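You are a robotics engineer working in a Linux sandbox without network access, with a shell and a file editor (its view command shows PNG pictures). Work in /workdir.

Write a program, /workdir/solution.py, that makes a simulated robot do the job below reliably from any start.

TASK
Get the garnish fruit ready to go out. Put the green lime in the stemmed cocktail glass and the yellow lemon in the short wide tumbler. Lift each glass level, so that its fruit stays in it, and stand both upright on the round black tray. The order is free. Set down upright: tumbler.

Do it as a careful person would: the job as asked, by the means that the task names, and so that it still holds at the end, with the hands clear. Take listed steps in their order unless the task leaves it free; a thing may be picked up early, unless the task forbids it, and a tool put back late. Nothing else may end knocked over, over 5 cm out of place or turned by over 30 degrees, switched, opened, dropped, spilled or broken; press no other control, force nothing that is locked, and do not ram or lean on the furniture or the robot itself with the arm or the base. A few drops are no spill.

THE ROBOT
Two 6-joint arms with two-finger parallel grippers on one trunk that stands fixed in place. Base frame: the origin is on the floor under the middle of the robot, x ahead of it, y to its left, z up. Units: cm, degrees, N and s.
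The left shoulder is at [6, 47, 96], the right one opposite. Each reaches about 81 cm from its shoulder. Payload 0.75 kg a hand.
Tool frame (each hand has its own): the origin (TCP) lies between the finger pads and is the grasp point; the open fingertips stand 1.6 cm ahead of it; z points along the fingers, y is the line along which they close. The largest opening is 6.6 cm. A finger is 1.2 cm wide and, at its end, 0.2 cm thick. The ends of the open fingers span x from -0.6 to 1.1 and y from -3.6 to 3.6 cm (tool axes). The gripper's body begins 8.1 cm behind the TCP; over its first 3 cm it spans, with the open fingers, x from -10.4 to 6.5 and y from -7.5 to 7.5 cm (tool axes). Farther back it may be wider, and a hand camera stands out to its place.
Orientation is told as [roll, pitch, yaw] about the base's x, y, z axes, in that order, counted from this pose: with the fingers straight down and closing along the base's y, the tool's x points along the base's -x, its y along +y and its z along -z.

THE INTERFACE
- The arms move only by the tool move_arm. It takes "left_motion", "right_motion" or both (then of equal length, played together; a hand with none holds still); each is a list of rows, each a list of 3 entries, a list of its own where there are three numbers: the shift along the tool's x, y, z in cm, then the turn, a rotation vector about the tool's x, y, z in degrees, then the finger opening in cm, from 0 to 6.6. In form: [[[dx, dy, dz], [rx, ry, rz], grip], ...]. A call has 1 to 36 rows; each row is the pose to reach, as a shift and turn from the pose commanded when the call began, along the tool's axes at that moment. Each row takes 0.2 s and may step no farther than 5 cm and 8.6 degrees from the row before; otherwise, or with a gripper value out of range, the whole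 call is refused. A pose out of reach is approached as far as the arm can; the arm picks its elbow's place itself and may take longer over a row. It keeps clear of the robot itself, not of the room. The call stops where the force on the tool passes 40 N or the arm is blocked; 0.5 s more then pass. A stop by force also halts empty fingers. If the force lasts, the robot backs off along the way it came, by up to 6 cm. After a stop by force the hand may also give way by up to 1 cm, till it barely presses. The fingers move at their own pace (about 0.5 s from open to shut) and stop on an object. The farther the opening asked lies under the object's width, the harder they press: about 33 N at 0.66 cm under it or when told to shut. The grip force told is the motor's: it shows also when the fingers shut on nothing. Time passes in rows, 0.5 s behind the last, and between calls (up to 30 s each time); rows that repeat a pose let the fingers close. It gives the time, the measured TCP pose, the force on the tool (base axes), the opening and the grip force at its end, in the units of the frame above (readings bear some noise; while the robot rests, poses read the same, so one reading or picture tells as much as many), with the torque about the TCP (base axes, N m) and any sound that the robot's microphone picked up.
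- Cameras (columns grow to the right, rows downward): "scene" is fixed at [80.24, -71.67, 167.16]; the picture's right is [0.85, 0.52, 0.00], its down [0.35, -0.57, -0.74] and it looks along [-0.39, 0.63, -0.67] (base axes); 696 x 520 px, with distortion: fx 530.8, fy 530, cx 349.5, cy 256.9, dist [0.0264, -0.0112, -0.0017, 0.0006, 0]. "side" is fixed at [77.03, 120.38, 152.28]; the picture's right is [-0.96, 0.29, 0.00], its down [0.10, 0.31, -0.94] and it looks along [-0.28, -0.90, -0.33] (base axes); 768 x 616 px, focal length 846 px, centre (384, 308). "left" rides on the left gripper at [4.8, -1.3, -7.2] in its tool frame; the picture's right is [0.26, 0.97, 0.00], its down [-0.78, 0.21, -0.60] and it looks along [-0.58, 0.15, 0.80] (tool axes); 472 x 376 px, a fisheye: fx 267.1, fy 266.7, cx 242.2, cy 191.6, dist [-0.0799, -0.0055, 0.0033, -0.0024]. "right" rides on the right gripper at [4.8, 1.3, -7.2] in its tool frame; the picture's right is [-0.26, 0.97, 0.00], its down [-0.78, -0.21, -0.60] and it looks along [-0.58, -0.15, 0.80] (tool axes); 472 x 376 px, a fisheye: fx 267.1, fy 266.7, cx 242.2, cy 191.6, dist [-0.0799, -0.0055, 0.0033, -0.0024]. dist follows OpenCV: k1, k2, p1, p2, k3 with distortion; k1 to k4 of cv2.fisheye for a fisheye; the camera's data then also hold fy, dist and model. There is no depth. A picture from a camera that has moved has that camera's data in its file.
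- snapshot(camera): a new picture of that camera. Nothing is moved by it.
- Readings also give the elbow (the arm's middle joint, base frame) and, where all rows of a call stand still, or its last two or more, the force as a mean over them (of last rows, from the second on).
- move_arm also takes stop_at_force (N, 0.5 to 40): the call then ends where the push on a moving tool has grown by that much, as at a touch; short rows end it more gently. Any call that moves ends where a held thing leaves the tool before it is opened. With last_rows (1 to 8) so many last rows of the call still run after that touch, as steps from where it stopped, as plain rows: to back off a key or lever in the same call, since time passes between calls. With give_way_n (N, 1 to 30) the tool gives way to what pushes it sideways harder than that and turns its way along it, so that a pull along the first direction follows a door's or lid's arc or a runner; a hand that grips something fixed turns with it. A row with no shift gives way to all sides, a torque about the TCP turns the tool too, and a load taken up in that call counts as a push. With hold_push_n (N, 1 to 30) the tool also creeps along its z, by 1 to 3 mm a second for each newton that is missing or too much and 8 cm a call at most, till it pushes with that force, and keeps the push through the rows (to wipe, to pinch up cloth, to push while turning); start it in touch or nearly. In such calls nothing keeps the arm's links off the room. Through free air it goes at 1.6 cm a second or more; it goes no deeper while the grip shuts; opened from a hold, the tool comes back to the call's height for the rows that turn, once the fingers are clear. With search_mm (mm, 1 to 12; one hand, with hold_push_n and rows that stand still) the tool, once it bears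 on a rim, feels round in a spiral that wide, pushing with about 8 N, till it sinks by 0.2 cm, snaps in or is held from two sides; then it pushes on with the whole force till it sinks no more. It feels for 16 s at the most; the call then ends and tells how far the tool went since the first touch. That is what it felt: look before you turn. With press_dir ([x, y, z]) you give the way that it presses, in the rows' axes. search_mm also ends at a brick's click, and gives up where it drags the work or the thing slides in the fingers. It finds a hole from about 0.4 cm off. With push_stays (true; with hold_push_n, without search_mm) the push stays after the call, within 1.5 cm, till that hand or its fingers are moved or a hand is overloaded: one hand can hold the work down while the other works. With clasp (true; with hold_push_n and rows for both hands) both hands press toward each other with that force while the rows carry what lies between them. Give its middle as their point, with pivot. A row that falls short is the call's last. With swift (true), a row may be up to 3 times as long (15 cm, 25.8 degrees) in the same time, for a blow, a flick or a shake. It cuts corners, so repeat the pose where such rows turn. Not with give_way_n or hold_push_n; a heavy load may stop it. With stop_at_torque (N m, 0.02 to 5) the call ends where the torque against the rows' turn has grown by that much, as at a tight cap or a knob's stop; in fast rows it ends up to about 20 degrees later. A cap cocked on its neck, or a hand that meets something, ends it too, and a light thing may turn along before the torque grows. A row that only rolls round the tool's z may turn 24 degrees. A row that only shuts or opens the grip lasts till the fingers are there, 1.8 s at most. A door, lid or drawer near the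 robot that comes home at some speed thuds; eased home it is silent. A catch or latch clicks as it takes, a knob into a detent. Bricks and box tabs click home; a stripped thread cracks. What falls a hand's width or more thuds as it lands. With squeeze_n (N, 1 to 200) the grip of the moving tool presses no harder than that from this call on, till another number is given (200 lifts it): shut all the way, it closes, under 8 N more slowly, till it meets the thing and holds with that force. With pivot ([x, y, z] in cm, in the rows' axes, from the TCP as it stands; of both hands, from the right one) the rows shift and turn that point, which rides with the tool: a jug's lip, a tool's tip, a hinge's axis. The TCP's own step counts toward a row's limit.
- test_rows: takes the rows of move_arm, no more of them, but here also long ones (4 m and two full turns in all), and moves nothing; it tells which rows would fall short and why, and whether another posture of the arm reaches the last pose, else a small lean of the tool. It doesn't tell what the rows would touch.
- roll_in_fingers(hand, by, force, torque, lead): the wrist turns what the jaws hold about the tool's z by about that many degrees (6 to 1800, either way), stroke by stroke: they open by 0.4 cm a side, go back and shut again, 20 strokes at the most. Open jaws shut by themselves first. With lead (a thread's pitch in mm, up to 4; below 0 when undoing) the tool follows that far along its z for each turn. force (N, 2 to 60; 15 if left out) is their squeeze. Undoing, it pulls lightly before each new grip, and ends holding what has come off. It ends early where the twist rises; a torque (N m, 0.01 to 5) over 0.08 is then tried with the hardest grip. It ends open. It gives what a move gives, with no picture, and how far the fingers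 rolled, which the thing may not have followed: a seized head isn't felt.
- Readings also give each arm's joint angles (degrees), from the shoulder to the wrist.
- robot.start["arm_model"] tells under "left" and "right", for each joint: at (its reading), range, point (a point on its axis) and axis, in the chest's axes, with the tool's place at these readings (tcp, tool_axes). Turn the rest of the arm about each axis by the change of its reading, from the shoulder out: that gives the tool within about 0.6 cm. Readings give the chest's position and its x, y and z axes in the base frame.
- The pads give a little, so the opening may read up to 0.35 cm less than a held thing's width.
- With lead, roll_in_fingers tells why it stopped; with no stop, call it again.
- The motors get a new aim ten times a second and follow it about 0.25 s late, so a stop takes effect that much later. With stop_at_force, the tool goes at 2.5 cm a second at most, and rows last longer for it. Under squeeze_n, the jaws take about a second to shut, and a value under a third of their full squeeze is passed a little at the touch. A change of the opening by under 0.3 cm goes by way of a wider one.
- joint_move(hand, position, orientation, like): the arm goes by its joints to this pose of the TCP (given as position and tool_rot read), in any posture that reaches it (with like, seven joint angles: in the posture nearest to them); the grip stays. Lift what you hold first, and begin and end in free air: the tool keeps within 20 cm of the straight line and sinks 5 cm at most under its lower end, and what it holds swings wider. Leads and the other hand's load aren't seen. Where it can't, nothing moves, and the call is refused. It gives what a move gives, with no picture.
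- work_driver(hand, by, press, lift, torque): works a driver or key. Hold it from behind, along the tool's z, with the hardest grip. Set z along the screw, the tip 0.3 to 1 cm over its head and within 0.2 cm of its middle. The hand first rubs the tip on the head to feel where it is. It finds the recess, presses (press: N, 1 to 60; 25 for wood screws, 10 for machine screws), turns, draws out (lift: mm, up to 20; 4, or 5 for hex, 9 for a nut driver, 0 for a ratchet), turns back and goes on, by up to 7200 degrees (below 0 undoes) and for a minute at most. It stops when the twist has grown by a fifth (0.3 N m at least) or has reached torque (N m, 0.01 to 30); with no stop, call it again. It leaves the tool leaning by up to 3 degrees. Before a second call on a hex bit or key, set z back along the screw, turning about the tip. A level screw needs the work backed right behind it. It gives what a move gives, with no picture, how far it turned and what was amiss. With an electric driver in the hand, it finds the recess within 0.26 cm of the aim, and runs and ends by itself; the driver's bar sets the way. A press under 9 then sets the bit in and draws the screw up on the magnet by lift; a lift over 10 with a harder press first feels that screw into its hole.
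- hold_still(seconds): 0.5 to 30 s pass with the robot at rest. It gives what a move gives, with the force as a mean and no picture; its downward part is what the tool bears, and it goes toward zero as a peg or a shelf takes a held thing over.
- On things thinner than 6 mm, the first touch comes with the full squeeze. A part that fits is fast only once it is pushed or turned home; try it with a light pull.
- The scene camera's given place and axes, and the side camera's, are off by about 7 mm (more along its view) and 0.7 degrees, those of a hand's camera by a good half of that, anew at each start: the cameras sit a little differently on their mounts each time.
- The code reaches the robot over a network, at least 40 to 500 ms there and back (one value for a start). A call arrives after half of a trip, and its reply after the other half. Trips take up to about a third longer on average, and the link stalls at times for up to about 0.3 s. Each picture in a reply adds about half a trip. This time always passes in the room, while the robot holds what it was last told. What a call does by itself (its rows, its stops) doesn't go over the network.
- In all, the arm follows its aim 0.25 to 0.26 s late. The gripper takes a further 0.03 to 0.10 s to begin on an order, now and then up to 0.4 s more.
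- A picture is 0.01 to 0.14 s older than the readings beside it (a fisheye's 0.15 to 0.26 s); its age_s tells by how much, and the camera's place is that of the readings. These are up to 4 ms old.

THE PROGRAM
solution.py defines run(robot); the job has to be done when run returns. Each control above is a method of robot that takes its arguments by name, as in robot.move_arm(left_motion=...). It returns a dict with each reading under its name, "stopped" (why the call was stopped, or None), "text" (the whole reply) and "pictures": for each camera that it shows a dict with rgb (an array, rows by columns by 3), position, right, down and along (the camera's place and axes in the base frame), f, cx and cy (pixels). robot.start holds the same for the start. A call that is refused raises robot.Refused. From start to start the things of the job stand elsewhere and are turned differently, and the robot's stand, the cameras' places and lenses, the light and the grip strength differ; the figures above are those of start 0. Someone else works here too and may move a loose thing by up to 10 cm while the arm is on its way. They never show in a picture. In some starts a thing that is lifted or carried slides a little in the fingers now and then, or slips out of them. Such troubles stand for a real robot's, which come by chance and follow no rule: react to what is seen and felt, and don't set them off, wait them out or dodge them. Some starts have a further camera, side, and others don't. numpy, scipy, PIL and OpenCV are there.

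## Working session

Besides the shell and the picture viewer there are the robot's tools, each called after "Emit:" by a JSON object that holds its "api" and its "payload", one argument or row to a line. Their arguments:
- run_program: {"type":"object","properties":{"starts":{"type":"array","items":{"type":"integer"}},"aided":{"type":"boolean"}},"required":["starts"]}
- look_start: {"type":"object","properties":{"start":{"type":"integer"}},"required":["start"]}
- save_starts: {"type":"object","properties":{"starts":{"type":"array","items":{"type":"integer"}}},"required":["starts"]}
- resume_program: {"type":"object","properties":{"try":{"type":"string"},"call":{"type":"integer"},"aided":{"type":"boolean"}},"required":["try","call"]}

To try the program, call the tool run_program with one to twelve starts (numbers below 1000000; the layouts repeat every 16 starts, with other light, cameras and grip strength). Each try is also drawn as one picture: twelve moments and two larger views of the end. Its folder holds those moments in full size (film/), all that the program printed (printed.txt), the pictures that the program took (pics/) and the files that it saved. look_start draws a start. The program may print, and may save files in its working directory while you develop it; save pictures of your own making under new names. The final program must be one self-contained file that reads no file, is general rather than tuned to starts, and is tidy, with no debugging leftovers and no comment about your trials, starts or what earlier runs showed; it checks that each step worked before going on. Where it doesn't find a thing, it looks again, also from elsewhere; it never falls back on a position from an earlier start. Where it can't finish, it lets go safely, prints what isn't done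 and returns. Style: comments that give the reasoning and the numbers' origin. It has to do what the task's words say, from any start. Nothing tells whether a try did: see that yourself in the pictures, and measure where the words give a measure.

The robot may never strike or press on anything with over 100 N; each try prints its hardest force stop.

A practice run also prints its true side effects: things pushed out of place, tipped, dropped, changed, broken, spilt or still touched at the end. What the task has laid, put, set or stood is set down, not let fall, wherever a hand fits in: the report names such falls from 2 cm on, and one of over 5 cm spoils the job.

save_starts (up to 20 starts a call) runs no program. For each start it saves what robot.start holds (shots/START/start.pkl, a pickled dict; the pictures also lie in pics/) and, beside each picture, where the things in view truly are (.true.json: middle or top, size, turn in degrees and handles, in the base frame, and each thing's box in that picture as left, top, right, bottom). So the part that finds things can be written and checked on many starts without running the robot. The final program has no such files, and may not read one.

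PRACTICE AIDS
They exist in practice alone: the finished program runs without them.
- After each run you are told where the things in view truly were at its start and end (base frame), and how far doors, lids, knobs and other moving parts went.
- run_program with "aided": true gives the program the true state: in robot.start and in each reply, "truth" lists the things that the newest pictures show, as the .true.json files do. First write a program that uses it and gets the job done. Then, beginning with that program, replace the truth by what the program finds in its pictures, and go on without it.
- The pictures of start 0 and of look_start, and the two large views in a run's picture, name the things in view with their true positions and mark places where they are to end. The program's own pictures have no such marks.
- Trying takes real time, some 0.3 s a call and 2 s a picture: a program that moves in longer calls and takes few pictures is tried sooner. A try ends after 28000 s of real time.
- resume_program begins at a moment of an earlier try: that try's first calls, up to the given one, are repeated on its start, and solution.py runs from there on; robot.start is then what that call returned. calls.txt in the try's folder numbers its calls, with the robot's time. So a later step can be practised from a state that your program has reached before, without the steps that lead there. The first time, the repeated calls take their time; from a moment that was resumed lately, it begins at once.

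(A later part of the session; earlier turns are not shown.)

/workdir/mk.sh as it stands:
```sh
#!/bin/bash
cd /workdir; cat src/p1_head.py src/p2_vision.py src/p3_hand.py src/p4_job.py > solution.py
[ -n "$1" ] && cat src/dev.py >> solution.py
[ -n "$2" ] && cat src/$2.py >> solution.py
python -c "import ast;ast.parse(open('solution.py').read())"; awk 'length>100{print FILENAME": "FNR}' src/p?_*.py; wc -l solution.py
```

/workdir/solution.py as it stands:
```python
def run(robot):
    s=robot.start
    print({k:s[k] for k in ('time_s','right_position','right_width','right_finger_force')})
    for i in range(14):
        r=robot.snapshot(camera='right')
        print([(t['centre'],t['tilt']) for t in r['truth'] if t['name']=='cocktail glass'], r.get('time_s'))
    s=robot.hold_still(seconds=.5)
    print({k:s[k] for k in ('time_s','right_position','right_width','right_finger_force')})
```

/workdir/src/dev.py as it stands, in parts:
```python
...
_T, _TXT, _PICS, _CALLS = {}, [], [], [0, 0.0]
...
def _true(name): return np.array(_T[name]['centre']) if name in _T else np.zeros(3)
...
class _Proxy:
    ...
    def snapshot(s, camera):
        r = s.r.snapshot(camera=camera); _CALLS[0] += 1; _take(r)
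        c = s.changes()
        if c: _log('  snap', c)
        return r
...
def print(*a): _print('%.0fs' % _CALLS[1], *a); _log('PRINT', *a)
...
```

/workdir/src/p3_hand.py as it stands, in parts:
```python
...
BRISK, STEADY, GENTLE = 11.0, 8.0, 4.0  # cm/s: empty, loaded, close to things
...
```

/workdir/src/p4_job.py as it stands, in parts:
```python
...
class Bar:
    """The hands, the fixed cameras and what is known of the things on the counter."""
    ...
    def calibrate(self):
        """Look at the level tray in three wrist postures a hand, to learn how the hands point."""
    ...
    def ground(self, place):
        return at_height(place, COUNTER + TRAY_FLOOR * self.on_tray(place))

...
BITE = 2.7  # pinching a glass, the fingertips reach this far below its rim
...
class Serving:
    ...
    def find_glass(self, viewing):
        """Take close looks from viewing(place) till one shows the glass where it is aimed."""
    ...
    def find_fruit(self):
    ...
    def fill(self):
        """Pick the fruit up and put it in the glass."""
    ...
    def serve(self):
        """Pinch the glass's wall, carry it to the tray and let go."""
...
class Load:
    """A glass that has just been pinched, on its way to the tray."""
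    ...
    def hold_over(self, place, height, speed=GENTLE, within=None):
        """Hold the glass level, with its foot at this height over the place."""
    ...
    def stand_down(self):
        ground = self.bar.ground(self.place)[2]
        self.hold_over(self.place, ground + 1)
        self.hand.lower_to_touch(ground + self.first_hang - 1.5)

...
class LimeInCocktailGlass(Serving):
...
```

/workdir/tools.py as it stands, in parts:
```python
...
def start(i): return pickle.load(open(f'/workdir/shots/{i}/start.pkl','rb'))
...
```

Emit:
{"api": "resume_program", "payload": {
  "try": "030_start2000",
  "call": 152,
  "aided": true
}}

```text
start 2000: the program ran to its end; ended at 204 s after 15 calls; force stops 0; side effects: cocktail glass tipped; cocktail glass was let fall 4 cm into its place; picture: runs/032_start2000/film.png
truly, at the start (base frame, cm): lime middle [48.1, -21.9, 92.3], turned 10.0 degrees; cocktail glass middle [64.2, -32.6, 97.0], turned 32.0 degrees; lemon middle [53.8, 31.3, 92.8], turned -168.0 degrees; tumbler middle [66.7, 25.4, 94.6], turned 123.0 degrees; round tray middle [56.0, 0.0, 91.3], turned -90.0 degrees; plastic cup middle [50.0, 66.0, 94.4], turned -90.0 degrees; sponge middle [47.0, -66.0, 91.6]; plastic cup middle [46.0, 76.0, 94.4], turned 60.0 degrees; plastic cup middle [61.0, 66.0, 94.4], turned 10.0 degrees; plastic cup middle [57.0, 75.0, 94.4], turned -40.0 degrees
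truly, at the end (base frame, cm): lime middle [66.1, -16.9, 92.2], turned -20.0 degrees; cocktail glass middle [67.2, -38.4, 94.4], turned 133.0 degrees; lemon middle [52.3, 7.3, 94.7], turned 158.0 degrees; tumbler middle [52.3, 7.3, 95.0], turned 119.0 degrees; round tray middle [56.0, 0.0, 91.3], turned -90.0 degrees; lane five send button middle [72.9, -34.4, 90.2], slid to -0.0 (shut 0.0, open 0.2); lane six send button middle [76.3, -57.7, 90.2], slid to -0.0 (shut 0.0, open 0.2); lane four send button middle [71.1, -11.1, 90.2], slid to -0.0 (shut 0.0, open 0.2); plastic cup middle [50.0, 66.0, 94.4], turned -90.0 degrees; sponge middle [47.0, -66.0, 91.6]; plastic cup middle [46.0, 76.0, 94.4], turned 60.0 degrees; plastic cup middle [61.0, 66.0, 94.4], turned 10.0 degrees; plastic cup middle [57.0, 75.0, 94.4], turned -40.0 degrees
truly, parts that move: lane five send button slides from 0 (shut) to 2 (open) mm: -0 at the start, -0 to -0 on the way, -0 at the end; lane six send button slides from 0 (shut) to 2 (open) mm: -0 at the start, -0 to -0 on the way, -0 at the end; lane four send button slides from 0 (shut) to 2 (open) mm: -0 at the start, -0 to -0 on the way, -0 at the end
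{'time_s': 199.3, 'right_position': [63.06, -37.36, 108.4], 'right_width': 0.21, 'right_finger_force': 0.0}
[([63.4, -36.9, 94.7], 81)] None
[([64.3, -37.4, 94.4], 83)] None
[([65.2, -37.7, 94.4], 83)] None
[([65.9, -37.9, 94.4], 83)] None
[([66.4, -38.1, 94.4], 83)] None
[([66.9, -38.3, 94.4], 83)] None
[([67.2, -38.4, 94.4], 83)] None
[([67.2, -38.4, 94.4], 83)] None
[([67.2, -38.4, 94.4], 83)] None
[([67.2, -38.4, 94.4], 83)] None
[([67.2, -38.4, 94.4], 83)] None
[([67.2, -38.4, 94.4], 83)] None
[([67.2, -38.4, 94.4], 83)] None
[([67.2, -38.4, 94.4], 83)] None
{'time_s': 203.8, 'right_position': [63.12, -37.34, 108.43], 'right_width': 0.0, 'right_finger_force': 17.5}
```

```bash
cd /workdir && cat > src/inj4.py <<'E'


# ======================= pinch depth experiment (not in the final program)
def _run(robot):
    global BITE
    bar = Bar(robot); s = LimeInCocktailGlass(bar); bar.calibrate(); hand = s.hand = bar.hands[1]
    s.find_fruit(); s.find_glass(s.full_view); s.fill(); out = {}; o = []
    home = s.find_glass(s.full_view)[1]
    def rel():
        robot.snapshot('right'); p, a = hand.pose; return (_true('cocktail glass') - p) @ a
    def deliver(l):
        try:
            a = rel(); w = hand.width; o.append('w%.2f' % w)
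            l.hold_over(l.place, l.level, within=.5)
            l.hold_over(home + [-3, -4, 0], l.level + .8, STEADY)
            l.hold_over(home, l.level + .8, STEADY)
            b = rel(); o[-1] += ':%.1f/%d' % (np.linalg.norm(a - b), _T['cocktail glass']['tilt'])
            l.stand_down()
        finally: bar.places[l.glass] = bar.ground(l.place)
    Load.deliver = deliver
    V = [(3.4, 4.72, 15), (4.0, 4.55, 19), (2.7, 4.9, 11)]
    for k in range(27):
        BITE, *s.glass.pinch = key = V[k % 3]; o = out.setdefault(key, []); s.side = 1
        try: s.serve()
        except Setback as e:
            o.append('OUT' if 'left the' in str(e) or 'slipped' in str(e) else str(e)[:26])
        robot.snapshot('scene')
        if _T['cocktail glass']['tilt'] > 20: o.append('TIPPED'); break
        if _true('lime')[2] < 100: o.append('LIMEOUT'); break
    for k, v in out.items(): print(k, *v)
E
./mk.sh dev inj4
```

```text
1561 solution.py
```

Emit:
{"api": "run_program", "payload": {
  "starts": [0,5,106,108,1006,3,2000,2001],
  "aided": true
}}

```text
start 0: the program ran to its end; ended at 846 s after 676 calls; force stops 0; side effects: none; picture: runs/033_start0/film.png
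truly, at the start (base frame, cm): lime middle [48.1, -21.9, 92.3], turned 10.0 degrees; cocktail glass middle [64.2, -32.6, 97.0], turned 32.0 degrees; lemon middle [53.8, 31.3, 92.8], turned -168.0 degrees; tumbler middle [66.7, 25.4, 94.6], turned 123.0 degrees; round tray middle [56.0, 0.0, 91.3], turned -90.0 degrees; plastic cup middle [50.0, 66.0, 94.4], turned -90.0 degrees; sponge middle [47.0, -66.0, 91.6]; plastic cup middle [46.0, 76.0, 94.4], turned 60.0 degrees; plastic cup middle [61.0, 66.0, 94.4], turned 10.0 degrees; plastic cup middle [57.0, 75.0, 94.4], turned -40.0 degrees
truly, at the end (base frame, cm): lime middle [64.1, -34.2, 101.4], turned 5.0 degrees; cocktail glass middle [64.3, -33.7, 97.0], turned 54.0 degrees; lemon middle [53.8, 31.3, 92.8], turned -168.0 degrees; tumbler middle [66.7, 25.4, 94.6], turned 123.0 degrees; round tray middle [56.0, 0.0, 91.3], turned -90.0 degrees; lane five send button middle [72.9, -34.4, 90.2], slid to -0.0 (shut 0.0, open 0.2); lane six send button middle [76.3, -57.7, 90.2], slid to -0.0 (shut 0.0, open 0.2); plastic cup middle [50.0, 66.0, 94.4], turned -90.0 degrees; lane four send button middle [71.1, -11.1, 90.2], slid to -0.0 (shut 0.0, open 0.2); sponge middle [47.0, -66.0, 91.6]; plastic cup middle [46.0, 76.0, 94.4], turned 60.0 degrees; plastic cup middle [61.0, 66.0, 94.4], turned 10.0 degrees; plastic cup middle [57.0, 75.0, 94.4], turned -40.0 degrees
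truly, parts that move: lane two send button slides from 0 (shut) to 2 (open) mm: -0 at the start, -0 to -0 on the way, -0 at the end; lane three send button slides from 0 (shut) to 2 (open) mm: -0 at the start, -0 to -0 on the way, -0 at the end; lane five send button slides from 0 (shut) to 2 (open) mm: -0 at the start, -0 to -0 on the way, -0 at the end; lane four send button slides from 0 (shut) to 2 (open) mm: -0 at the start, -0 to -0 on the way, -0 at the end; lane six send button slides from 0 (shut) to 2 (open) mm: -0 at the start, -0 to -0 on the way, -0 at the end
846s (3.4, 4.72, 15) w0.65:0.7/7 w0.61:0.4/4 w0.68:1.0/2 w0.66:0.5/5 w0.58:0.5/4 w0.70:0.5/6 w0.65:0.9/9 w0.59:0.2/2 w0.66:0.4/4
846s (4.0, 4.55, 19) w0.61:0.4/5 w0.63:0.2/3 w0.65:0.3/4 w0.70:0.4/4 w0.71:0.3/5 w0.68:0.1/3 w0.61:0.3/4 w0.66:0.2/3 w0.63:0.2/2
846s (2.7, 4.9, 11) w0.49:0.5/4 w0.56:0.4/5 w0.59:0.3/3 w0.59:0.3/4 w0.59:0.3/4 w0.61:1.9/11 w0.56:0.5/5 w0.61:0.2/2 w0.65:0.7/5

start 5: the program ran to its end; ended at 1062 s after 719 calls; force stops 0; side effects: none; picture: runs/033_start5/film.png
truly, at the start (base frame, cm): lime middle [46.5, -37.4, 92.3], turned 6.0 degrees; cocktail glass middle [58.0, -34.9, 97.0], turned -58.0 degrees; lemon middle [52.5, 33.9, 92.8], turned 69.0 degrees; tumbler middle [66.2, 35.1, 94.7], turned 10.0 degrees; round tray middle [51.3, 1.0, 91.2], turned -26.0 degrees; plastic cup middle [50.0, 66.0, 94.4], turned -90.0 degrees; sponge middle [47.0, -66.0, 91.6]; plastic cup middle [46.0, 76.0, 94.4], turned 60.0 degrees; plastic cup middle [61.0, 66.0, 94.4], turned 10.0 degrees; plastic cup middle [57.0, 75.0, 94.4], turned -40.0 degrees
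truly, at the end (base frame, cm): lime middle [58.0, -34.9, 101.5], turned 164.0 degrees; cocktail glass middle [57.6, -35.1, 97.0], turned -60.0 degrees; lemon middle [52.5, 33.9, 92.8], turned 69.0 degrees; tumbler middle [66.2, 35.1, 94.7], turned 10.0 degrees; round tray middle [51.3, 1.0, 91.2], turned -26.0 degrees; lane five send button middle [72.9, -34.4, 90.2], slid to -0.0 (shut 0.0, open 0.2); sponge middle [47.0, -66.0, 91.6]; plastic cup middle [50.0, 66.0, 94.4], turned -90.0 degrees; lane four send button middle [71.1, -11.1, 90.2], slid to -0.0 (shut 0.0, open 0.2); plastic cup middle [46.0, 76.0, 94.4], turned 60.0 degrees; plastic cup middle [61.0, 66.0, 94.4], turned 10.0 degrees; plastic cup middle [57.0, 75.0, 94.4], turned -40.0 degrees
truly, parts that move: lane two send button slides from 0 (shut) to 2 (open) mm: -0 at the start, -0 to -0 on the way, -0 at the end; lane three send button slides from 0 (shut) to 2 (open) mm: -0 at the start, -0 to -0 on the way, -0 at the end; lane five send button slides from 0 (shut) to 2 (open) mm: -0 at the start, -0 to -0 on the way, -0 at the end; lane four send button slides from 0 (shut) to 2 (open) mm: -0 at the start, -0 to -0 on the way, -0 at the end; lane six send button slides from 0 (shut) to 2 (open) mm: -0 at the start, -0 to -0 on the way, -0 at the end
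1061s (3.4, 4.72, 15) w0.62:0.3/2 w0.62:0.4/4 w0.56:0.3/4 w0.60:0.2/3 w0.60:0.1/2 w0.56:1.8/12 w0.62:0.3/4 w0.64:0.4/4 w0.50:0.4/4
1061s (4.0, 4.55, 19) w0.68:0.4/2 w0.68:1.0/6 w0.64:0.3/3 w0.68:0.5/1 w0.68:0.2/2 w0.68:0.6/5 w0.68:0.2/3 w0.68:0.2/2 w0.68:0.2/4
1061s (2.7, 4.9, 11) w0.56:0.0/1 w0.56:1.3/12 w0.56:0.2/1 w0.56:0.1/1 w0.62:1.1/10 w0.54:0.4/4 w0.56:0.1/1 w0.60:1.7/10 w0.56:0.2/2

start 106: the program ran to its end; ended at 895 s after 698 calls; force stops 0; side effects: none; picture: runs/033_start106/film.png
truly, at the start (base frame, cm): lime middle [45.0, -27.3, 92.3], turned 132.0 degrees; cocktail glass middle [60.8, -35.6, 97.0], turned 58.0 degrees; lemon middle [44.9, 24.4, 92.8], turned 109.0 degrees; tumbler middle [61.5, 26.7, 94.6], turned -158.0 degrees; round tray middle [56.0, 0.0, 91.3], turned -90.0 degrees; sponge middle [47.0, -66.0, 91.6]; plastic cup middle [50.0, 66.0, 94.4], turned -90.0 degrees; plastic cup middle [46.0, 76.0, 94.4], turned 60.0 degrees; plastic cup middle [61.0, 66.0, 94.4], turned 10.0 degrees; plastic cup middle [57.0, 75.0, 94.4], turned -40.0 degrees
truly, at the end (base frame, cm): lime middle [61.5, -36.3, 101.5], turned 161.0 degrees; cocktail glass middle [60.6, -36.0, 97.0], turned 95.0 degrees; lemon middle [44.9, 24.4, 92.8], turned 109.0 degrees; tumbler middle [61.5, 26.7, 94.6], turned -158.0 degrees; round tray middle [56.0, 0.0, 91.3], turned -90.0 degrees; lane six send button middle [76.3, -57.7, 90.2], slid to -0.0 (shut 0.0, open 0.2); sponge middle [47.0, -66.0, 91.6]; plastic cup middle [50.0, 66.0, 94.4], turned -90.0 degrees; lane four send button middle [71.1, -11.1, 90.2], slid to -0.0 (shut 0.0, open 0.2); plastic cup middle [46.0, 76.0, 94.4], turned 60.0 degrees; plastic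 cup middle [61.0, 66.0, 94.4], turned 10.0 degrees; plastic cup middle [57.0, 75.0, 94.4], turned -40.0 degrees
truly, parts that move: lane two send button slides from 0 (shut) to 2 (open) mm: -0 at the start, -0 to -0 on the way, -0 at the end; lane three send button slides from 0 (shut) to 2 (open) mm: -0 at the start, -0 to -0 on the way, -0 at the end; lane five send button slides from 0 (shut) to 2 (open) mm: -0 at the start, -0 to -0 on the way, -0 at the end; lane four send button slides from 0 (shut) to 2 (open) mm: -0 at the start, -0 to -0 on the way, -0 at the end; lane six send button slides from 0 (shut) to 2 (open) mm: -0 at the start, -0 to -0 on the way, -0 at the end
895s (3.4, 4.72, 15) w0.63:0.5/6 w0.73:0.6/6 w0.73:0.7/7 w0.73:0.9/7 w0.71:1.1/11 w0.69:1.0/10 w0.67:0.4/5 w0.69:0.6/6 w0.73:1.1/4
895s (4.0, 4.55, 19) w0.71:0.3/4 w0.73:1.2/5 w0.76:0.3/5 w0.76:1.0/1 w0.78:1.1/10 w0.71:0.5/5 w0.73:1.2/3 w0.71:0.3/4 w0.67:0.4/5
895s (2.7, 4.9, 11) w0.59:0.5/5 w0.63:0.6/3 w0.63:0.3/3 w0.69:1.2/9 w0.59:0.8/7 w0.63:0.4/5 w0.59:0.5/5 w0.63:0.3/3 w0.61:0.4/4

start 108: the program ran to its end; ended at 875 s after 740 calls; force stops 0; side effects: none; picture: runs/033_start108/film.png
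truly, at the start (base frame, cm): lime middle [33.3, -18.3, 92.3], turned 75.0 degrees; cocktail glass middle [49.5, -31.7, 97.0], turned 61.0 degrees; lemon middle [28.2, 39.7, 92.8], turned 66.0 degrees; tumbler middle [50.7, 31.3, 94.6], turned 142.0 degrees; round tray middle [41.0, 5.0, 91.3], turned -90.0 degrees; sponge middle [32.0, -61.0, 91.6]; plastic cup middle [35.0, 71.0, 94.4], turned -90.0 degrees; plastic cup middle [46.0, 71.0, 94.4], turned 10.0 degrees; lane two send button middle [57.1, 40.2, 90.2], slid to -0.0 (shut 0.0, open 0.2); plastic cup middle [31.0, 81.0, 94.4], turned 60.0 degrees; lane six send button middle [61.3, -52.7, 90.2], slid to -0.0 (shut 0.0, open 0.2); plastic cup middle [42.0, 80.0, 94.4], turned -40.0 degrees; lane five send button middle [57.9, -29.4, 90.2], slid to -0.0 (shut 0.0, open 0.2); coaster middle [35.0, -82.0, 91.5], turned -76.0 degrees; lane one send button middle [60.0, 63.7, 90.2], slid to -0.0 (shut 0.0, open 0.2); coaster middle [35.0, -82.0, 90.9], turned -83.0 degrees
truly, at the end (base frame, cm): lime middle [49.4, -32.9, 101.4], turned -4.0 degrees; cocktail glass middle [49.2, -32.6, 97.0], turned 70.0 degrees; lemon middle [28.2, 39.7, 92.8], turned 66.0 degrees; tumbler middle [50.7, 31.3, 94.6], turned 142.0 degrees; round tray middle [41.0, 5.0, 91.3], turned -90.0 degrees; lane five send button middle [57.9, -29.4, 90.2], slid to -0.0 (shut 0.0, open 0.2); lane six send button middle [61.3, -52.7, 90.2], slid to -0.0 (shut 0.0, open 0.2); sponge middle [32.0, -61.0, 91.6]; plastic cup middle [35.0, 71.0, 94.4], turned -90.0 degrees; plastic cup middle [46.0, 71.0, 94.4], turned 10.0 degrees; lane two send button middle [57.1, 40.2, 90.2], slid to -0.0 (shut 0.0, open 0.2); lane four send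 button middle [56.1, -6.1, 90.2], slid to -0.0 (shut 0.0, open 0.2); plastic cup middle [31.0, 81.0, 94.4], turned 60.0 degrees; plastic cup middle [42.0, 80.0, 94.4], turned -40.0 degrees; lane one send button middle [60.0, 63.7, 90.2], slid to -0.0 (shut 0.0, open 0.2); sugar syrup pump middle [61.5, -81.0, 109.3], slid to -0.0 (shut 0.0, open 1.8)
truly, parts that move: lane two send button slides from 0 (shut) to 2 (open) mm: -0 at the start, -0 to -0 on the way, -0 at the end; lane six send button slides from 0 (shut) to 2 (open) mm: -0 at the start, -0 to -0 on the way, -0 at the end; lane five send button slides from 0 (shut) to 2 (open) mm: -0 at the start, -0 to -0 on the way, -0 at the end; lane one send button slides from 0 (shut) to 2 (open) mm: -0 at the start, -0 to -0 on the way, -0 at the end; lane three send button slides from 0 (shut) to 2 (open) mm: -0 at the start, -0 to -0 on the way, -0 at the end; lane four send button slides from 0 (shut) to 2 (open) mm: -0 at the start, -0 to -0 on the way, -0 at the end; sugar syrup pump slides from 0 (shut) to 18 (open) mm: -0 at the start, -0 to -0 on the way, -0 at the end
875s (3.4, 4.72, 15) w0.60:0.2/2 w0.53:0.4/4 w0.57:0.4/3 w0.60:0.3/4 w0.55:0.3/3 w0.57:0.9/2 w0.53:0.4/4 w0.53:0.2/2 w0.55:0.3/4
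875s (4.0, 4.55, 19) w0.68:0.3/3 w0.62:0.2/2 w0.60:0.2/2 w0.60:0.6/2 w0.60:0.2/2 w0.62:0.8/1 w0.62:0.2/2 w0.55:0.4/2 w0.57:0.2/3
875s (2.7, 4.9, 11) w0.53:0.5/5 w0.50:0.2/0 w0.53:0.2/1 w0.53:0.1/1 w0.53:0.2/2 w0.50:0.2/1 w0.55:0.1/1 w0.47:0.3/2 w0.47:0.2/1

start 1006: the program ran to its end; ended at 900 s after 746 calls; force stops 0; side effects: none; picture: runs/033_start1006/film.png
truly, at the start (base frame, cm): lime middle [37.8, -32.2, 92.3], turned 0.0 degrees; cocktail glass middle [56.0, -31.7, 97.0], turned 159.0 degrees; lemon middle [39.1, 22.8, 92.8], turned -115.0 degrees; tumbler middle [51.6, 20.8, 94.6], turned 176.0 degrees; round tray middle [46.0, -5.0, 91.3], turned -90.0 degrees; plastic cup middle [40.0, 61.0, 94.4], turned -90.0 degrees; plastic cup middle [36.0, 71.0, 94.4], turned 60.0 degrees; plastic cup middle [51.0, 61.0, 94.4], turned 10.0 degrees; sponge middle [37.0, -71.0, 91.6]; plastic cup middle [47.0, 70.0, 94.4], turned -40.0 degrees; lane five send button middle [62.9, -39.4, 90.2], slid to -0.0 (shut 0.0, open 0.2); tall glass middle [40.0, 84.0, 97.5], turned -90.0 degrees; lane one send button middle [65.0, 53.7, 90.2], slid to -0.0 (shut 0.0, open 0.2); lane two send button middle [62.1, 30.2, 90.2], slid to -0.0 (shut 0.0, open 0.2)
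truly, at the end (base frame, cm): lime middle [49.3, -37.3, 101.4], turned -171.0 degrees; cocktail glass middle [49.6, -37.8, 97.0], turned 171.0 degrees; lemon middle [39.1, 22.8, 92.8], turned -115.0 degrees; tumbler middle [51.6, 20.8, 94.6], turned 176.0 degrees; round tray middle [46.0, -5.0, 91.3], turned -90.0 degrees; lane five send button middle [62.9, -39.4, 90.2], slid to -0.0 (shut 0.0, open 0.2); plastic cup middle [40.0, 61.0, 94.4], turned -90.0 degrees; plastic cup middle [36.0, 71.0, 94.4], turned 60.0 degrees; lane six send button middle [66.3, -62.7, 90.2], slid to -0.0 (shut 0.0, open 0.2); plastic cup middle [51.0, 61.0, 94.4], turned 10.0 degrees; sponge middle [37.0, -71.0, 91.6]; plastic cup middle [47.0, 70.0, 94.4], turned -40.0 degrees; lane four send button middle [61.1, -16.1, 90.2], slid to -0.0 (shut 0.0, open 0.2); tall glass middle [40.0, 84.0, 97.5], turned -90.0 degrees; lane one send button middle [65.0, 53.7, 90.2], slid to -0.0 (shut 0.0, open 0.2); lane two send button middle [62.1, 30.2, 90.2], slid to -0.0 (shut 0.0, open 0.2)
truly, parts that move: lane five send button slides from 0 (shut) to 2 (open) mm: -0 at the start, -0 to -0 on the way, -0 at the end; lane one send button slides from 0 (shut) to 2 (open) mm: -0 at the start, -0 to -0 on the way, -0 at the end; lane two send button slides from 0 (shut) to 2 (open) mm: -0 at the start, -0 to -0 on the way, -0 at the end; lane three send button slides from 0 (shut) to 2 (open) mm: -0 at the start, -0 to -0 on the way, -0 at the end; lane four send button slides from 0 (shut) to 2 (open) mm: -0 at the start, -0 to -0 on the way, -0 at the end; lane six send button slides from 0 (shut) to 2 (open) mm: -0 at the start, -0 to -0 on the way, -0 at the end
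900s (3.4, 4.72, 15) w0.65:0.5/5 w0.57:0.5/6 w0.55:0.4/4 w0.51:0.4/4 w0.60:0.3/4 w0.48:0.3/3 w0.53:0.3/3 w0.58:0.3/4 w0.58:0.4/4
900s (4.0, 4.55, 19) w0.67:0.3/5 w0.63:0.2/3 w0.58:0.2/3 w0.59:0.2/3 w0.52:0.2/3 w0.67:0.7/2 w0.60:0.2/4 w0.62:0.2/4 w0.64:0.2/4
900s (2.7, 4.9, 11) w0.52:0.1/2 w0.60:0.1/1 w0.60:0.1/1 w0.56:1.5/8 w0.56:0.5/5 w0.59:0.1/1 w0.62:0.2/2 w0.59:0.2/1 w0.60:0.2/1

start 3: the program ran to its end; ended at 1000 s after 748 calls; force stops 0; side effects: none; picture: runs/033_start3/film.png
truly, at the start (base frame, cm): lime middle [39.7, -29.2, 92.3], turned 128.0 degrees; cocktail glass middle [53.1, -27.0, 97.0], turned 173.0 degrees; lemon middle [43.6, 37.2, 92.8], turned -100.0 degrees; tumbler middle [49.5, 26.4, 94.6], turned 162.0 degrees; round tray middle [46.0, 0.0, 91.3], turned -90.0 degrees; plastic cup middle [40.0, 66.0, 94.4], turned -90.0 degrees; sponge middle [37.0, -66.0, 91.6]; plastic cup middle [51.0, 66.0, 94.4], turned 10.0 degrees; plastic cup middle [36.0, 76.0, 94.4], turned 60.0 degrees; plastic cup middle [47.0, 75.0, 94.4], turned -40.0 degrees; lane two send button middle [62.1, 35.2, 90.2], slid to -0.0 (shut 0.0, open 0.2); lane five send button middle [62.9, -34.4, 90.2], slid to -0.0 (shut 0.0, open 0.2); lane one send button middle [65.0, 58.7, 90.2], slid to -0.0 (shut 0.0, open 0.2)
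truly, at the end (base frame, cm): lime middle [52.7, -26.3, 101.4], turned -147.0 degrees; cocktail glass middle [52.6, -27.1, 97.0], turned -156.0 degrees; lemon middle [43.6, 37.2, 92.8], turned -100.0 degrees; tumbler middle [49.5, 26.4, 94.6], turned 162.0 degrees; round tray middle [46.0, 0.0, 91.3], turned -90.0 degrees; lane five send button middle [62.9, -34.4, 90.2], slid to -0.0 (shut 0.0, open 0.2); lane four send button middle [61.1, -11.1, 90.2], slid to -0.0 (shut 0.0, open 0.2); plastic cup middle [40.0, 66.0, 94.4], turned -90.0 degrees; lane six send button middle [66.3, -57.7, 90.2], slid to -0.0 (shut 0.0, open 0.2); plastic cup middle [51.0, 66.0, 94.4], turned 10.0 degrees; plastic cup middle [36.0, 76.0, 94.4], turned 60.0 degrees; plastic cup middle [47.0, 75.0, 94.4], turned -40.0 degrees; sponge middle [37.0, -66.0, 91.6]; lane two send button middle [62.1, 35.2, 90.2], slid to -0.0 (shut 0.0, open 0.2)
truly, parts that move: lane two send button slides from 0 (shut) to 2 (open) mm: -0 at the start, -0 to -0 on the way, -0 at the end; lane five send button slides from 0 (shut) to 2 (open) mm: -0 at the start, -0 to -0 on the way, -0 at the end; lane one send button slides from 0 (shut) to 2 (open) mm: -0 at the start, -0 to -0 on the way, -0 at the end; lane three send button slides from 0 (shut) to 2 (open) mm: -0 at the start, -0 to -0 on the way, -0 at the end; lane four send button slides from 0 (shut) to 2 (open) mm: -0 at the start, -0 to -0 on the way, -0 at the end; lane six send button slides from 0 (shut) to 2 (open) mm: -0 at the start, -0 to -0 on the way, -0 at the end
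1000s (3.4, 4.72, 15) w0.46:0.2/3 w0.65:0.5/7 w0.61:0.5/7 w0.59:0.4/5 w0.63:0.2/3 w0.59:0.3/6 w0.59:0.2/4 w0.59:0.1/3 w0.59:0.2/5
1000s (4.0, 4.55, 19) w0.63:0.3/4 w0.61:0.4/4 w0.55:0.2/3 w0.59:0.2/4 the right arm fell short w0.73:0.3/7 w0.71:0.2/4 w0.71:0.3/4 w0.61:1.2/3
1000s (2.7, 4.9, 11) w0.44:0.3/3 w0.53:0.4/4 w0.50:0.0/1 w0.55:1.2/6 w0.44:0.2/4 w0.53:0.0/1 w0.59:0.1/2 w0.63:0.3/6 w0.55:0.1/1

start 2000: the program ran to its end; ended at 907 s after 701 calls; force stops 0; side effects: none; picture: runs/033_start2000/film.png
truly, at the start (base frame, cm): lime middle [48.1, -21.9, 92.3], turned 10.0 degrees; cocktail glass middle [64.2, -32.6, 97.0], turned 32.0 degrees; lemon middle [53.8, 31.3, 92.8], turned -168.0 degrees; tumbler middle [66.7, 25.4, 94.6], turned 123.0 degrees; round tray middle [56.0, 0.0, 91.3], turned -90.0 degrees; plastic cup middle [50.0, 66.0, 94.4], turned -90.0 degrees; sponge middle [47.0, -66.0, 91.6]; plastic cup middle [46.0, 76.0, 94.4], turned 60.0 degrees; plastic cup middle [61.0, 66.0, 94.4], turned 10.0 degrees; plastic cup middle [57.0, 75.0, 94.4], turned -40.0 degrees
truly, at the end (base frame, cm): lime middle [64.3, -33.1, 101.6], turned 81.0 degrees; cocktail glass middle [63.9, -33.0, 97.0], turned 123.0 degrees; lemon middle [53.8, 31.3, 92.8], turned -168.0 degrees; tumbler middle [66.7, 25.4, 94.6], turned 123.0 degrees; round tray middle [56.0, 0.0, 91.3], turned -90.0 degrees; lane five send button middle [72.9, -34.4, 90.2], slid to -0.0 (shut 0.0, open 0.2); lane six send button middle [76.3, -57.7, 90.2], slid to -0.0 (shut 0.0, open 0.2); lane four send button middle [71.1, -11.1, 90.2], slid to -0.0 (shut 0.0, open 0.2); plastic cup middle [50.0, 66.0, 94.4], turned -90.0 degrees; sponge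 middle [47.0, -66.0, 91.6]; plastic cup middle [46.0, 76.0, 94.4], turned 60.0 degrees; plastic cup middle [61.0, 66.0, 94.4], turned 10.0 degrees; plastic cup middle [57.0, 75.0, 94.4], turned -40.0 degrees
truly, parts that move: lane two send button slides from 0 (shut) to 2 (open) mm: -0 at the start, -0 to -0 on the way, -0 at the end; lane three send button slides from 0 (shut) to 2 (open) mm: -0 at the start, -0 to -0 on the way, -0 at the end; lane five send button slides from 0 (shut) to 2 (open) mm: -0 at the start, -0 to -0 on the way, -0 at the end; lane four send button slides from 0 (shut) to 2 (open) mm: -0 at the start, -0 to -0 on the way, -0 at the end; lane six send button slides from 0 (shut) to 2 (open) mm: -0 at the start, -0 to -0 on the way, -0 at the end
906s (3.4, 4.72, 15) w0.67:0.8/8 w0.62:0.4/5 w0.64:0.4/4 w0.69:0.5/6 w0.69:0.5/5 w0.69:0.6/7 w0.78:0.9/6 w0.71:0.8/8 w0.60:0.3/4
906s (4.0, 4.55, 19) w0.64:0.7/6 w0.69:0.3/4 w0.69:0.3/4 w0.69:0.3/3 w0.69:0.2/3 the right arm fell short w0.74:0.2/4 w0.60:0.2/2 w0.71:0.1/4
906s (2.7, 4.9, 11) w0.60:0.9/7 w0.62:0.4/4 w0.60:0.4/4 w0.62:0.2/3 w0.67:0.4/3 w0.53:0.4/4 w0.64:0.3/4 w0.62:0.6/5 w0.64:0.2/3

start 2001: the program ran to its end; ended at 333 s after 268 calls; force stops 0; side effects: cocktail glass tipped; cocktail glass was let fall 3 cm into its place; picture: runs/033_start2001/film.png
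truly, at the start (base frame, cm): lime middle [46.0, -32.0, 92.3], turned -112.0 degrees; cocktail glass middle [56.9, -26.2, 97.0], turned -164.0 degrees; lemon middle [37.4, 28.9, 92.8], turned -125.0 degrees; tumbler middle [62.1, 28.0, 94.6], turned -86.0 degrees; round tray middle [48.2, 3.6, 91.2], turned -87.0 degrees; sponge middle [42.0, -61.0, 91.6]; plastic cup middle [45.0, 71.0, 94.4], turned -90.0 degrees; plastic cup middle [56.0, 71.0, 94.4], turned 10.0 degrees; plastic cup middle [41.0, 81.0, 94.4], turned 60.0 degrees
truly, at the end (base frame, cm): lime middle [62.8, -9.6, 92.6], turned -40.0 degrees; cocktail glass middle [54.8, -32.8, 94.4], turned 163.0 degrees; lemon middle [37.4, 28.9, 92.8], turned -125.0 degrees; tumbler middle [62.1, 28.0, 94.6], turned -86.0 degrees; round tray middle [48.2, 3.6, 91.2], turned -87.0 degrees; lane five send button middle [67.9, -29.4, 90.2], slid to -0.0 (shut 0.0, open 0.2); lane six send button middle [71.3, -52.7, 90.2], slid to -0.0 (shut 0.0, open 0.2); sponge middle [42.0, -61.0, 91.6]; plastic cup middle [45.0, 71.0, 94.4], turned -90.0 degrees; lane four send button middle [66.1, -6.1, 90.2], slid to -0.0 (shut 0.0, open 0.2); plastic cup middle [56.0, 71.0, 94.4], turned 10.0 degrees; plastic cup middle [41.0, 81.0, 94.4], turned 60.0 degrees
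truly, parts that move: lane two send button slides from 0 (shut) to 2 (open) mm: -0 at the start, -0 to -0 on the way, -0 at the end; lane three send button slides from 0 (shut) to 2 (open) mm: -0 at the start, -0 to -0 on the way, -0 at the end; lane five send button slides from 0 (shut) to 2 (open) mm: -0 at the start, -0 to -0 on the way, -0 at the end; lane four send button slides from 0 (shut) to 2 (open) mm: -0 at the start, -0 to -0 on the way, -0 at the end; lane six send button slides from 0 (shut) to 2 (open) mm: -0 at the start, -0 to -0 on the way, -0 at the end
332s (3.4, 4.72, 15) w0.58:0.8/7 w0.58:0.5/5 w0.55:0.2/2
332s (4.0, 4.55, 19) w0.58:0.3/4 w0.66:0.2/3 w0.65:0.3/3
332s (2.7, 4.9, 11) w0.54:0.3/4 w0.53:0.3/2 w0.58 OUT TIPPED
```

```bash
cd /workdir; grep -h -B7 -A2 "out of reach" runs/033_start{3,2000}/log.txt | cut -c1-330
```

```text
364 494.6 r serve/close_in  5 [ 52.5 -33.7 109.9] e [-0.1  0.1  0.2] F17 w 2.37 q [12 78 22]  
365 496.3 r serve/close_in  5 [ 52.4 -33.8 107. ] e [-0.2  0.   0.3] F11 w 2.37 q [13 72 20]  
366 497.4 r serve/close_in  2 [ 52.6 -33.7 106.5] e [-0.3  0.1  0.1] F4 w 2.37 q [13 72 20]  
367 497.4    P62 hand cocktail glass 0.79(+0.18) err [ 0.01 -0.14  0.11]
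368 499.4 r serve  4 [ 52.7 -33.2 104.6] e [-0.1 -0.   0.1] F5 w 2.37 q [13 69 20]  
369 500.9 r serve open 3 [ 52.7 -33.1 104.6] e [-0.1  0.  -0. ] F6 w 0.97 q [13 68 20]  
370 502.6 r serve  5 [ 53.2 -32.9 103.2] e [ 0.3 -0.7  1.5] F21 w 0.97 q [13 63 20] lime[53.0, -27.4, 101.8, 44] cock[53.3, -27.7, 97.1, 1] 
371 504.5 r serve open 3 [ 53.2 -32.9 103.3] e [ 0.3 -0.7  1.5] F7 w 1.76 q [13 64 20] lime[52.7, -27.5, 101.7, 43]  right hand out of reach, approached as far as the arm can: row 1 (row 1: the arm can't take that pose from this posture; short by 0.0 cm and 3.0 degrees)
373 506.6 r close_in/find_glass  5 [ 52.9 -32.1 107.4] e [-0.3  0.8 -2.6] F11 w 1.76 q [12 71 24] lime[52.8, -27.7, 101.8, 45] cock[53.2, -27.9, 97.0, 0] 
374 508.4 r close_in/find_glass  5 [ 48.2 -29.6 112.5] e [-0.8  0.7 -1.8] F7 w 1.76 q [ 1 84 32] lime[52.8, -27.6, 101.7, 43] 
--
426 549.7    P71 hand cocktail glass 0.83(+0.18) err [-0.34  0.07  0.29]
427 552.1 r serve/close_in  7 [ 62.2 -40.4 110.1] e [-0.2  0.1  0.1] F21 w 2.42 q [ 8 72 25]  
428 553.8 r serve/close_in  5 [ 62.3 -40.4 107. ] e [-0.1  0.   0.1] F27 w 2.42 q [ 8 66 24]  
429 553.8    P72 hand cocktail glass 0.75(+0.18) err [-0.08 -0.06  0.25]
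430 555.6 r serve  4 [ 62.7 -40.  104.9] e [-0.1 -0.1  0.2] F7 w 2.42 q [ 7 62 25]  
431 556.9 r serve open 3 [ 62.8 -39.9 104.9] e [-0.  -0.1  0.1] F4 w 1.03 q [ 7 62 25] lime[64.0, -34.8, 101.7, 1] 
432 558.5 r serve  5 [ 63.3 -39.5 103.4] e [ 0.2 -0.6  1.7] F23 w 1.01 q [ 7 57 25] lime[64.3, -34.7, 101.7, 1] cock[64.3, -34.6, 97.1, 1] 
433 560.5 r serve open 3 [ 63.3 -39.6 103.5] e [ 0.2 -0.7  1.7] F2 w 1.82 q [ 7 57 25] lime[64.1, -34.7, 101.6, 0] cock[64.1, -34.7, 97.0, 0]  right hand out of reach, approached as far as the arm can: row 1 (row 1: the arm can't take that pose from this posture; short by 0.0 cm and 3.0 degrees)
435 562.4 r close_in/find_glass  5 [ 60.2 -39.2 108.1] e [-0.7  0.7 -1.9] F8 w 1.82 q [ 6 60 27]  
436 564.1 r close_in/find_glass  5 [ 54.8 -33.6 111.1] e [-0.7  0.6 -1.9] F20 w 1.82 q [-13  62  43]  
```

```bash
cd /workdir && grep -h -A40 "out of reach" runs/033_start3/log.txt | grep " r " | cut -c1-110 | sed -n '4,30p'; tail -8 runs/033_start3/log.txt | head -4| cut -c1-110; grep -n "504.5" runs/033_start3/calls.txt; grep -l "out of reach" runs/*/log.txt; cat > solution.py <<'E'
def run(robot):
    print(robot.start['text'])
    print([k for k in robot.start])
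E
```

```text
376 510.8 r serve/close_in  6 [ 52.  -32.8 108.2] e [-0.6  0.8 -1.7] F7 w 2.35 q [ 4 78 26]  
377 512.5 r serve/close_in  5 [ 51.9 -32.9 105.3] e [-0.7  0.8 -1.6] F19 w 2.35 q [ 4 72 26]  
378 514.0 r serve/close_in  4 [ 52.8 -33.6 106.9] e [-0.6  0.9 -1.6] F18 w 2.35 q [ 4 75 25]  
380 516.6 r serve  7 [ 52.2 -32.7 103.2] e [-0.6  0.6 -1.5] F19 w 2.35 q [ 4 68 26]  
381 518.1 r serve  4 [ 52.9 -33.1 104.4] e [-0.5  0.8 -1.8] F17 w 2.35 q [ 4 71 25]  
382 519.6 r serve open 3 [ 52.9 -33.1 104.4] e [-0.5  0.7 -1.8] F12 w 0.9 q [ 4 71 25]  
383 521.1 r serve  4 [ 52.3 -32.6 103.3] e [-0.5  0.4 -1.5] F19 w 0.92 q [ 4 69 26]  
384 523.0 r serve grip 5 [ 52.2 -32.4 103.4] e [-0.6  0.6 -1.4] F18 w 0.44 q [ 4 68 26] lime[52.2, -27.1, 101.
387 525.6 r serve/hold_over  6 [ 52.3 -32.4 106.7] e [-0.6  0.6 -2. ] F19 w 0.44 q [ 3 76 27] lime[52.2, -27.1
388 526.9 r serve/hold_over  3 [ 52.8 -33.  107.4] e [-0.7  0.6 -1.9] F21 w 0.44 q [ 4 77 26] lime[52.7, -27.6
389 528.7 r serve/hold_over  5 [ 48.8 -35.5 107.9] e [-0.6  0.7 -2.1] F19 w 0.44 q [ 4 76 26] lime[48.8, -30.2
390 530.4 r serve/hold_over  5 [ 52.1 -31.7 108.3] e [-0.5  0.6 -2. ] F21 w 0.44 q [ 3 79 27] lime[51.9, -26.4
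392 532.6 r stand_down/hold_over  6 [ 52.  -31.7 104.4] e [-0.6  0.5 -2. ] F21 w 0.44 q [ 3 72 26] lime[51.8, 
393 533.7 r serve/stand_down  2 [ 52.  -31.7 104.1] e [-0.6  0.6 -2. ] F21 w 0.44 q [ 3 71 26] lime[51.7, -26.
394 534.9 r serve/stand_down  2 [ 52.  -31.7 103.8] e [-0.6  0.5 -2. ] F19 w 0.44 q [ 3 70 26] lime[51.7, -26.
395 536.0 r serve/stand_down  2 [ 51.8 -31.7 103.7] e [-0.8  0.5 -1.6] F17 w 0.44 q [ 3 70 26]  
396 537.2 r serve/stand_down  2 [ 51.9 -31.7 103.7] e [-0.7  0.5 -1.3] F14 w 0.44 q [ 4 69 26]  
397 538.3 r serve/stand_down  2 [ 51.9 -31.7 104. ] e [-0.7  0.5 -1.3] F10 w 0.44 q [ 4 70 26] lime[51.7, -26.
398 539.8 r serve open 3 [ 52.  -31.8 104.1] e [-0.7  0.5 -1.2] F7 w 1.85 q [ 3 70 26] lime[52.6, -28.0, 101.8
399 542.3 r serve  9 [ 51.  -32.4 109.4] e [-0.7  0.7 -1.6] F7 w 1.85 q [ 3 78 26] lime[52.5, -28.3, 101.7, 74
401 544.3 r close_in/find_glass  5 [ 48.2 -30.2 112.5] e [-0.5  0.5 -1.6] F7 w 1.85 q [ 6 80 29]  
403 546.4 r serve/close_in  5 [ 51.6 -32.7 108.1] e [-0.8  0.7 -1.8] F5 w 2.44 q [ 8 76 24]  
404 548.1 r serve/close_in  5 [ 51.7 -32.8 105.4] e [-0.6  0.6 -1.4] F17 w 2.44 q [ 8 70 23]  
405 549.6 r serve/close_in  4 [ 52.4 -33.3 106.5] e [-0.6  0.8 -1.7] F17 w 2.44 q [ 8 72 22]  
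406 550.8 r serve/close_in  2 [ 52.4 -33.5 106.7] e [-0.5  0.8 -1.9] F10 w 2.44 q [ 9 73 22]  
408 553.2 r serve  7 [ 51.8 -32.4 103.1] e [-0.6  0.6 -1.6] F18 w 2.44 q [ 9 66 23] lime[52.5, -28.2, 101.7, 7
409 554.7 r serve  4 [ 52.5 -32.8 104.5] e [-0.5  0.7 -1.7] F16 w 2.44 q [ 8 68 23]  
743 993.0 r serve/stand_down  2 [ 51.9 -31.7 103.2] e [-0.7  0.5 -1.4] F18 w 0.55 q [ 3 68 26]  
744 994.1 r serve/stand_down  2 [ 52.  -31.8 103.2] e [-0.6  0.5 -1. ] F17 w 0.55 q [ 4 68 26]  
745 995.2 r serve/stand_down  2 [ 52.  -31.8 103.2] e [-0.7  0.5 -1.4] F8 w 0.55 q [ 4 68 26]  
746 997.2 r serve open 3 [ 51.9 -31.8 103.2] e [-0.7  0.5 -1.4] F7 w 1.85 q [ 4 68 26] lime[52.7, -26.3, 101.4
371:371 504.5 s move_arm
runs/033_start2000/log.txt
runs/033_start3/log.txt
```

Emit:
{"api": "resume_program", "payload": {
  "try": "033_start3",
  "call": 371
}}

```text
start 3: the program ran to its end; ended at 505 s after 0 calls; force stops 0; side effects: none; picture: runs/034_start3/film.png
truly, at the start (base frame, cm): lime middle [39.7, -29.2, 92.3], turned 128.0 degrees; cocktail glass middle [53.1, -27.0, 97.0], turned 173.0 degrees; lemon middle [43.6, 37.2, 92.8], turned -100.0 degrees; tumbler middle [49.5, 26.4, 94.6], turned 162.0 degrees; round tray middle [46.0, 0.0, 91.3], turned -90.0 degrees; plastic cup middle [40.0, 66.0, 94.4], turned -90.0 degrees; sponge middle [37.0, -66.0, 91.6]; plastic cup middle [51.0, 66.0, 94.4], turned 10.0 degrees; plastic cup middle [36.0, 76.0, 94.4], turned 60.0 degrees; plastic cup middle [47.0, 75.0, 94.4], turned -40.0 degrees; lane two send button middle [62.1, 35.2, 90.2], slid to -0.0 (shut 0.0, open 0.2); lane five send button middle [62.9, -34.4, 90.2], slid to -0.0 (shut 0.0, open 0.2); lane one send button middle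 [65.0, 58.7, 90.2], slid to -0.0 (shut 0.0, open 0.2)
truly, at the end (base frame, cm): lime middle [52.7, -27.5, 101.7], turned -175.0 degrees; cocktail glass middle [53.2, -27.8, 97.0], turned 165.0 degrees; lemon middle [43.6, 37.2, 92.8], turned -100.0 degrees; tumbler middle [49.5, 26.4, 94.6], turned 162.0 degrees; round tray middle [46.0, 0.0, 91.3], turned -90.0 degrees; lane five send button middle [62.9, -34.4, 90.2], slid to -0.0 (shut 0.0, open 0.2); lane four send button middle [61.1, -11.1, 90.2], slid to -0.0 (shut 0.0, open 0.2); lane six send button middle [66.3, -57.7, 90.2], slid to -0.0 (shut 0.0, open 0.2); plastic cup middle [40.0, 66.0, 94.4], turned -90.0 degrees; plastic cup middle [51.0, 66.0, 94.4], turned 10.0 degrees; plastic cup middle [36.0, 76.0, 94.4], turned 60.0 degrees; sponge middle [37.0, -66.0, 91.6]; plastic cup middle [47.0, 75.0, 94.4], turned -40.0 degrees; lane two send button middle [62.1, 35.2, 90.2], slid to -0.0 (shut 0.0, open 0.2)
truly, parts that move: lane two send button slides from 0 (shut) to 2 (open) mm: -0 at the start, -0 to -0 on the way, -0 at the end; lane five send button slides from 0 (shut) to 2 (open) mm: -0 at the start, -0 to -0 on the way, -0 at the end; lane one send button slides from 0 (shut) to 2 (open) mm: -0 at the start, -0 to -0 on the way, -0 at the end; lane three send button slides from 0 (shut) to 2 (open) mm: -0 at the start, -0 to -0 on the way, -0 at the end; lane four send button slides from 0 (shut) to 2 (open) mm: -0 at the start, -0 to -0 on the way, -0 at the end; lane six send button slides from 0 (shut) to 2 (open) mm: -0 at the start, -0 to -0 on the way, -0 at the end
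time_s: 504.5
left_position: [29.71, 46.9, 116.08]
left_tool_rot: [0.6, -42.4, -70.7]
left_wrist_force: [0.0, -0.3, -0.5]
left_mean force: [-0.28, -0.07, -0.18]
left_torque: [-0.01, 0.01, -0.03]
left_width: 6.59
left_finger_force: 0.1
left_joint angles: [-33.4, -24.0, 0.0, 104.4, 43.0, 106.0, -93.9]
left_elbow: [0.29, 43.29, 125.79]
right_position: [53.18, -32.88, 103.28]
right_tool_rot: [20.1, -14.5, -14.7]
right_wrist_force: [-6.1, -1.4, -4.1]
right_mean force: [-7.26, -1.52, -3.82]
right_torque: [0.04, -0.29, -0.06]
right_width: 1.76
right_finger_force: 0.1
right_joint angles: [12.0, 11.8, 0.0, 83.4, 13.0, 63.6, 20.4]
right_elbow: [17.71, -44.49, 124.21]
right hand out of reach, approached as far as the arm can: row 1 (row 1: the arm can't take that pose from this posture; short by 0.0 cm and 3.0 degrees)
right joints allow a turn about the tool's z of: [150.0, -190.0]
chest position: [0.0, 0.02, 95.99]
chest axes: [[1.0, 0.0, 0.0], [0.0, 1.0, 0.0], [0.0, 0.0, 1.0]]
['stopped', 'text', 'time_s', 'left_position', 'left_tool_rot', 'left_wrist_force', 'left_mean force', 'left_torque', 'left_width', 'left_finger_force', 'left_joint angles', 'left_elbow', 'right_position', 'right_tool_rot', 'right_wrist_force', 'right_mean force', 'right_torque', 'right_width', 'right_finger_force', 'right_joint angles', 'right_elbow', 'right hand out of reach, approached as far as the arm can', "right joints allow a turn about the tool's z of", 'chest position', 'chest axes', 'pictures', 'arm_model']
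```

```bash
cd /workdir && for s in 3 2000; do grep -h -E "serve grip|out of reach" runs/033_start$s/log.txt | cut -c1-95 | awk 'NR%3==2'; done
```

```text
 80 120.1 r serve grip 5 [ 52.6 -32.2 102. ] e [0.  0.2 0.2] F7 w 0.63 q [14 63 20]  
153 216.3 r serve grip 5 [ 52.4 -33.3 102. ] e [-0.1  0.1  0.4] F10 w 0.61 q [14 63 20]  
224 311.2 r serve grip 5 [ 52.3 -33.4 102.2] e [-0.1 -0.   0.1] F9 w 0.55 q [13 63 20] lime[52.
298 408.9 r serve grip 5 [ 52.8 -32.5 102. ] e [-0.1  0.   0.3] F8 w 0.59 q [14 64 20] lime[53.
371 504.5 r serve open 3 [ 53.2 -32.9 103.3] e [ 0.3 -0.7  1.5] F7 w 1.76 q [13 64 20] lime[52.
441 598.0 r serve grip 5 [ 52.2 -31.6 101.7] e [-0.5  0.8 -1.6] F6 w 0.73 q [14 60 21] lime[53.
531 715.6 r serve grip 5 [ 52.4 -31.3 101.8] e [-0.5  0.5 -1.4] F8 w 0.71 q [13 61 21]  
615 826.0 r serve grip 5 [ 52.2 -31.4 101.8] e [-0.4  0.6 -1.6] F7 w 0.71 q [13 61 21] lime[52.
704 942.4 r serve grip 5 [ 52.  -31.7 102. ] e [-0.3  0.5 -1.2] F8 w 0.61 q [13 61 21] cock[52.
 88 117.9 r serve grip 5 [ 63.1 -38.9 102.4] e [-0.  -0.1  0.6] F11 w 0.64 q [ 7 57 25] lime[64
156 205.6 r serve grip 5 [ 62.8 -38.  102.3] e [-0.2 -0.1  0.2] F8 w 0.69 q [ 7 57 25]  
225 294.1 r serve grip 5 [ 62.9 -38.1 102.3] e [-0.1 -0.1  0.2] F14 w 0.69 q [ 8 57 25]  
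295 384.0 r serve grip 5 [ 62.8 -38.6 102.4] e [0.  0.  0.5] F8 w 0.69 q [ 7 57 26] lime[63.7, 
364 472.5 r serve grip 5 [ 62.8 -38.6 102.2] e [-0.1  0.1  0.3] F6 w 0.69 q [ 7 56 26] lime[63.
433 560.5 r serve open 3 [ 63.3 -39.6 103.5] e [ 0.2 -0.7  1.7] F2 w 1.82 q [ 7 57 25] lime[64.
498 646.2 r serve grip 5 [ 63.1 -36.3 102.2] e [-0.6  0.8 -1.4] F13 w 0.74 q [ 7 56 26] lime[64
578 750.1 r serve grip 5 [ 61.9 -37.8 102.7] e [-0.7  0.7 -1.5] F14 w 0.6 q [ 7 54 26] lime[62.
659 854.8 r serve grip 5 [ 62.  -36.7 102.3] e [-0.6  0.6 -1.5] F21 w 0.71 q [ 7 54 26] lime[62
```

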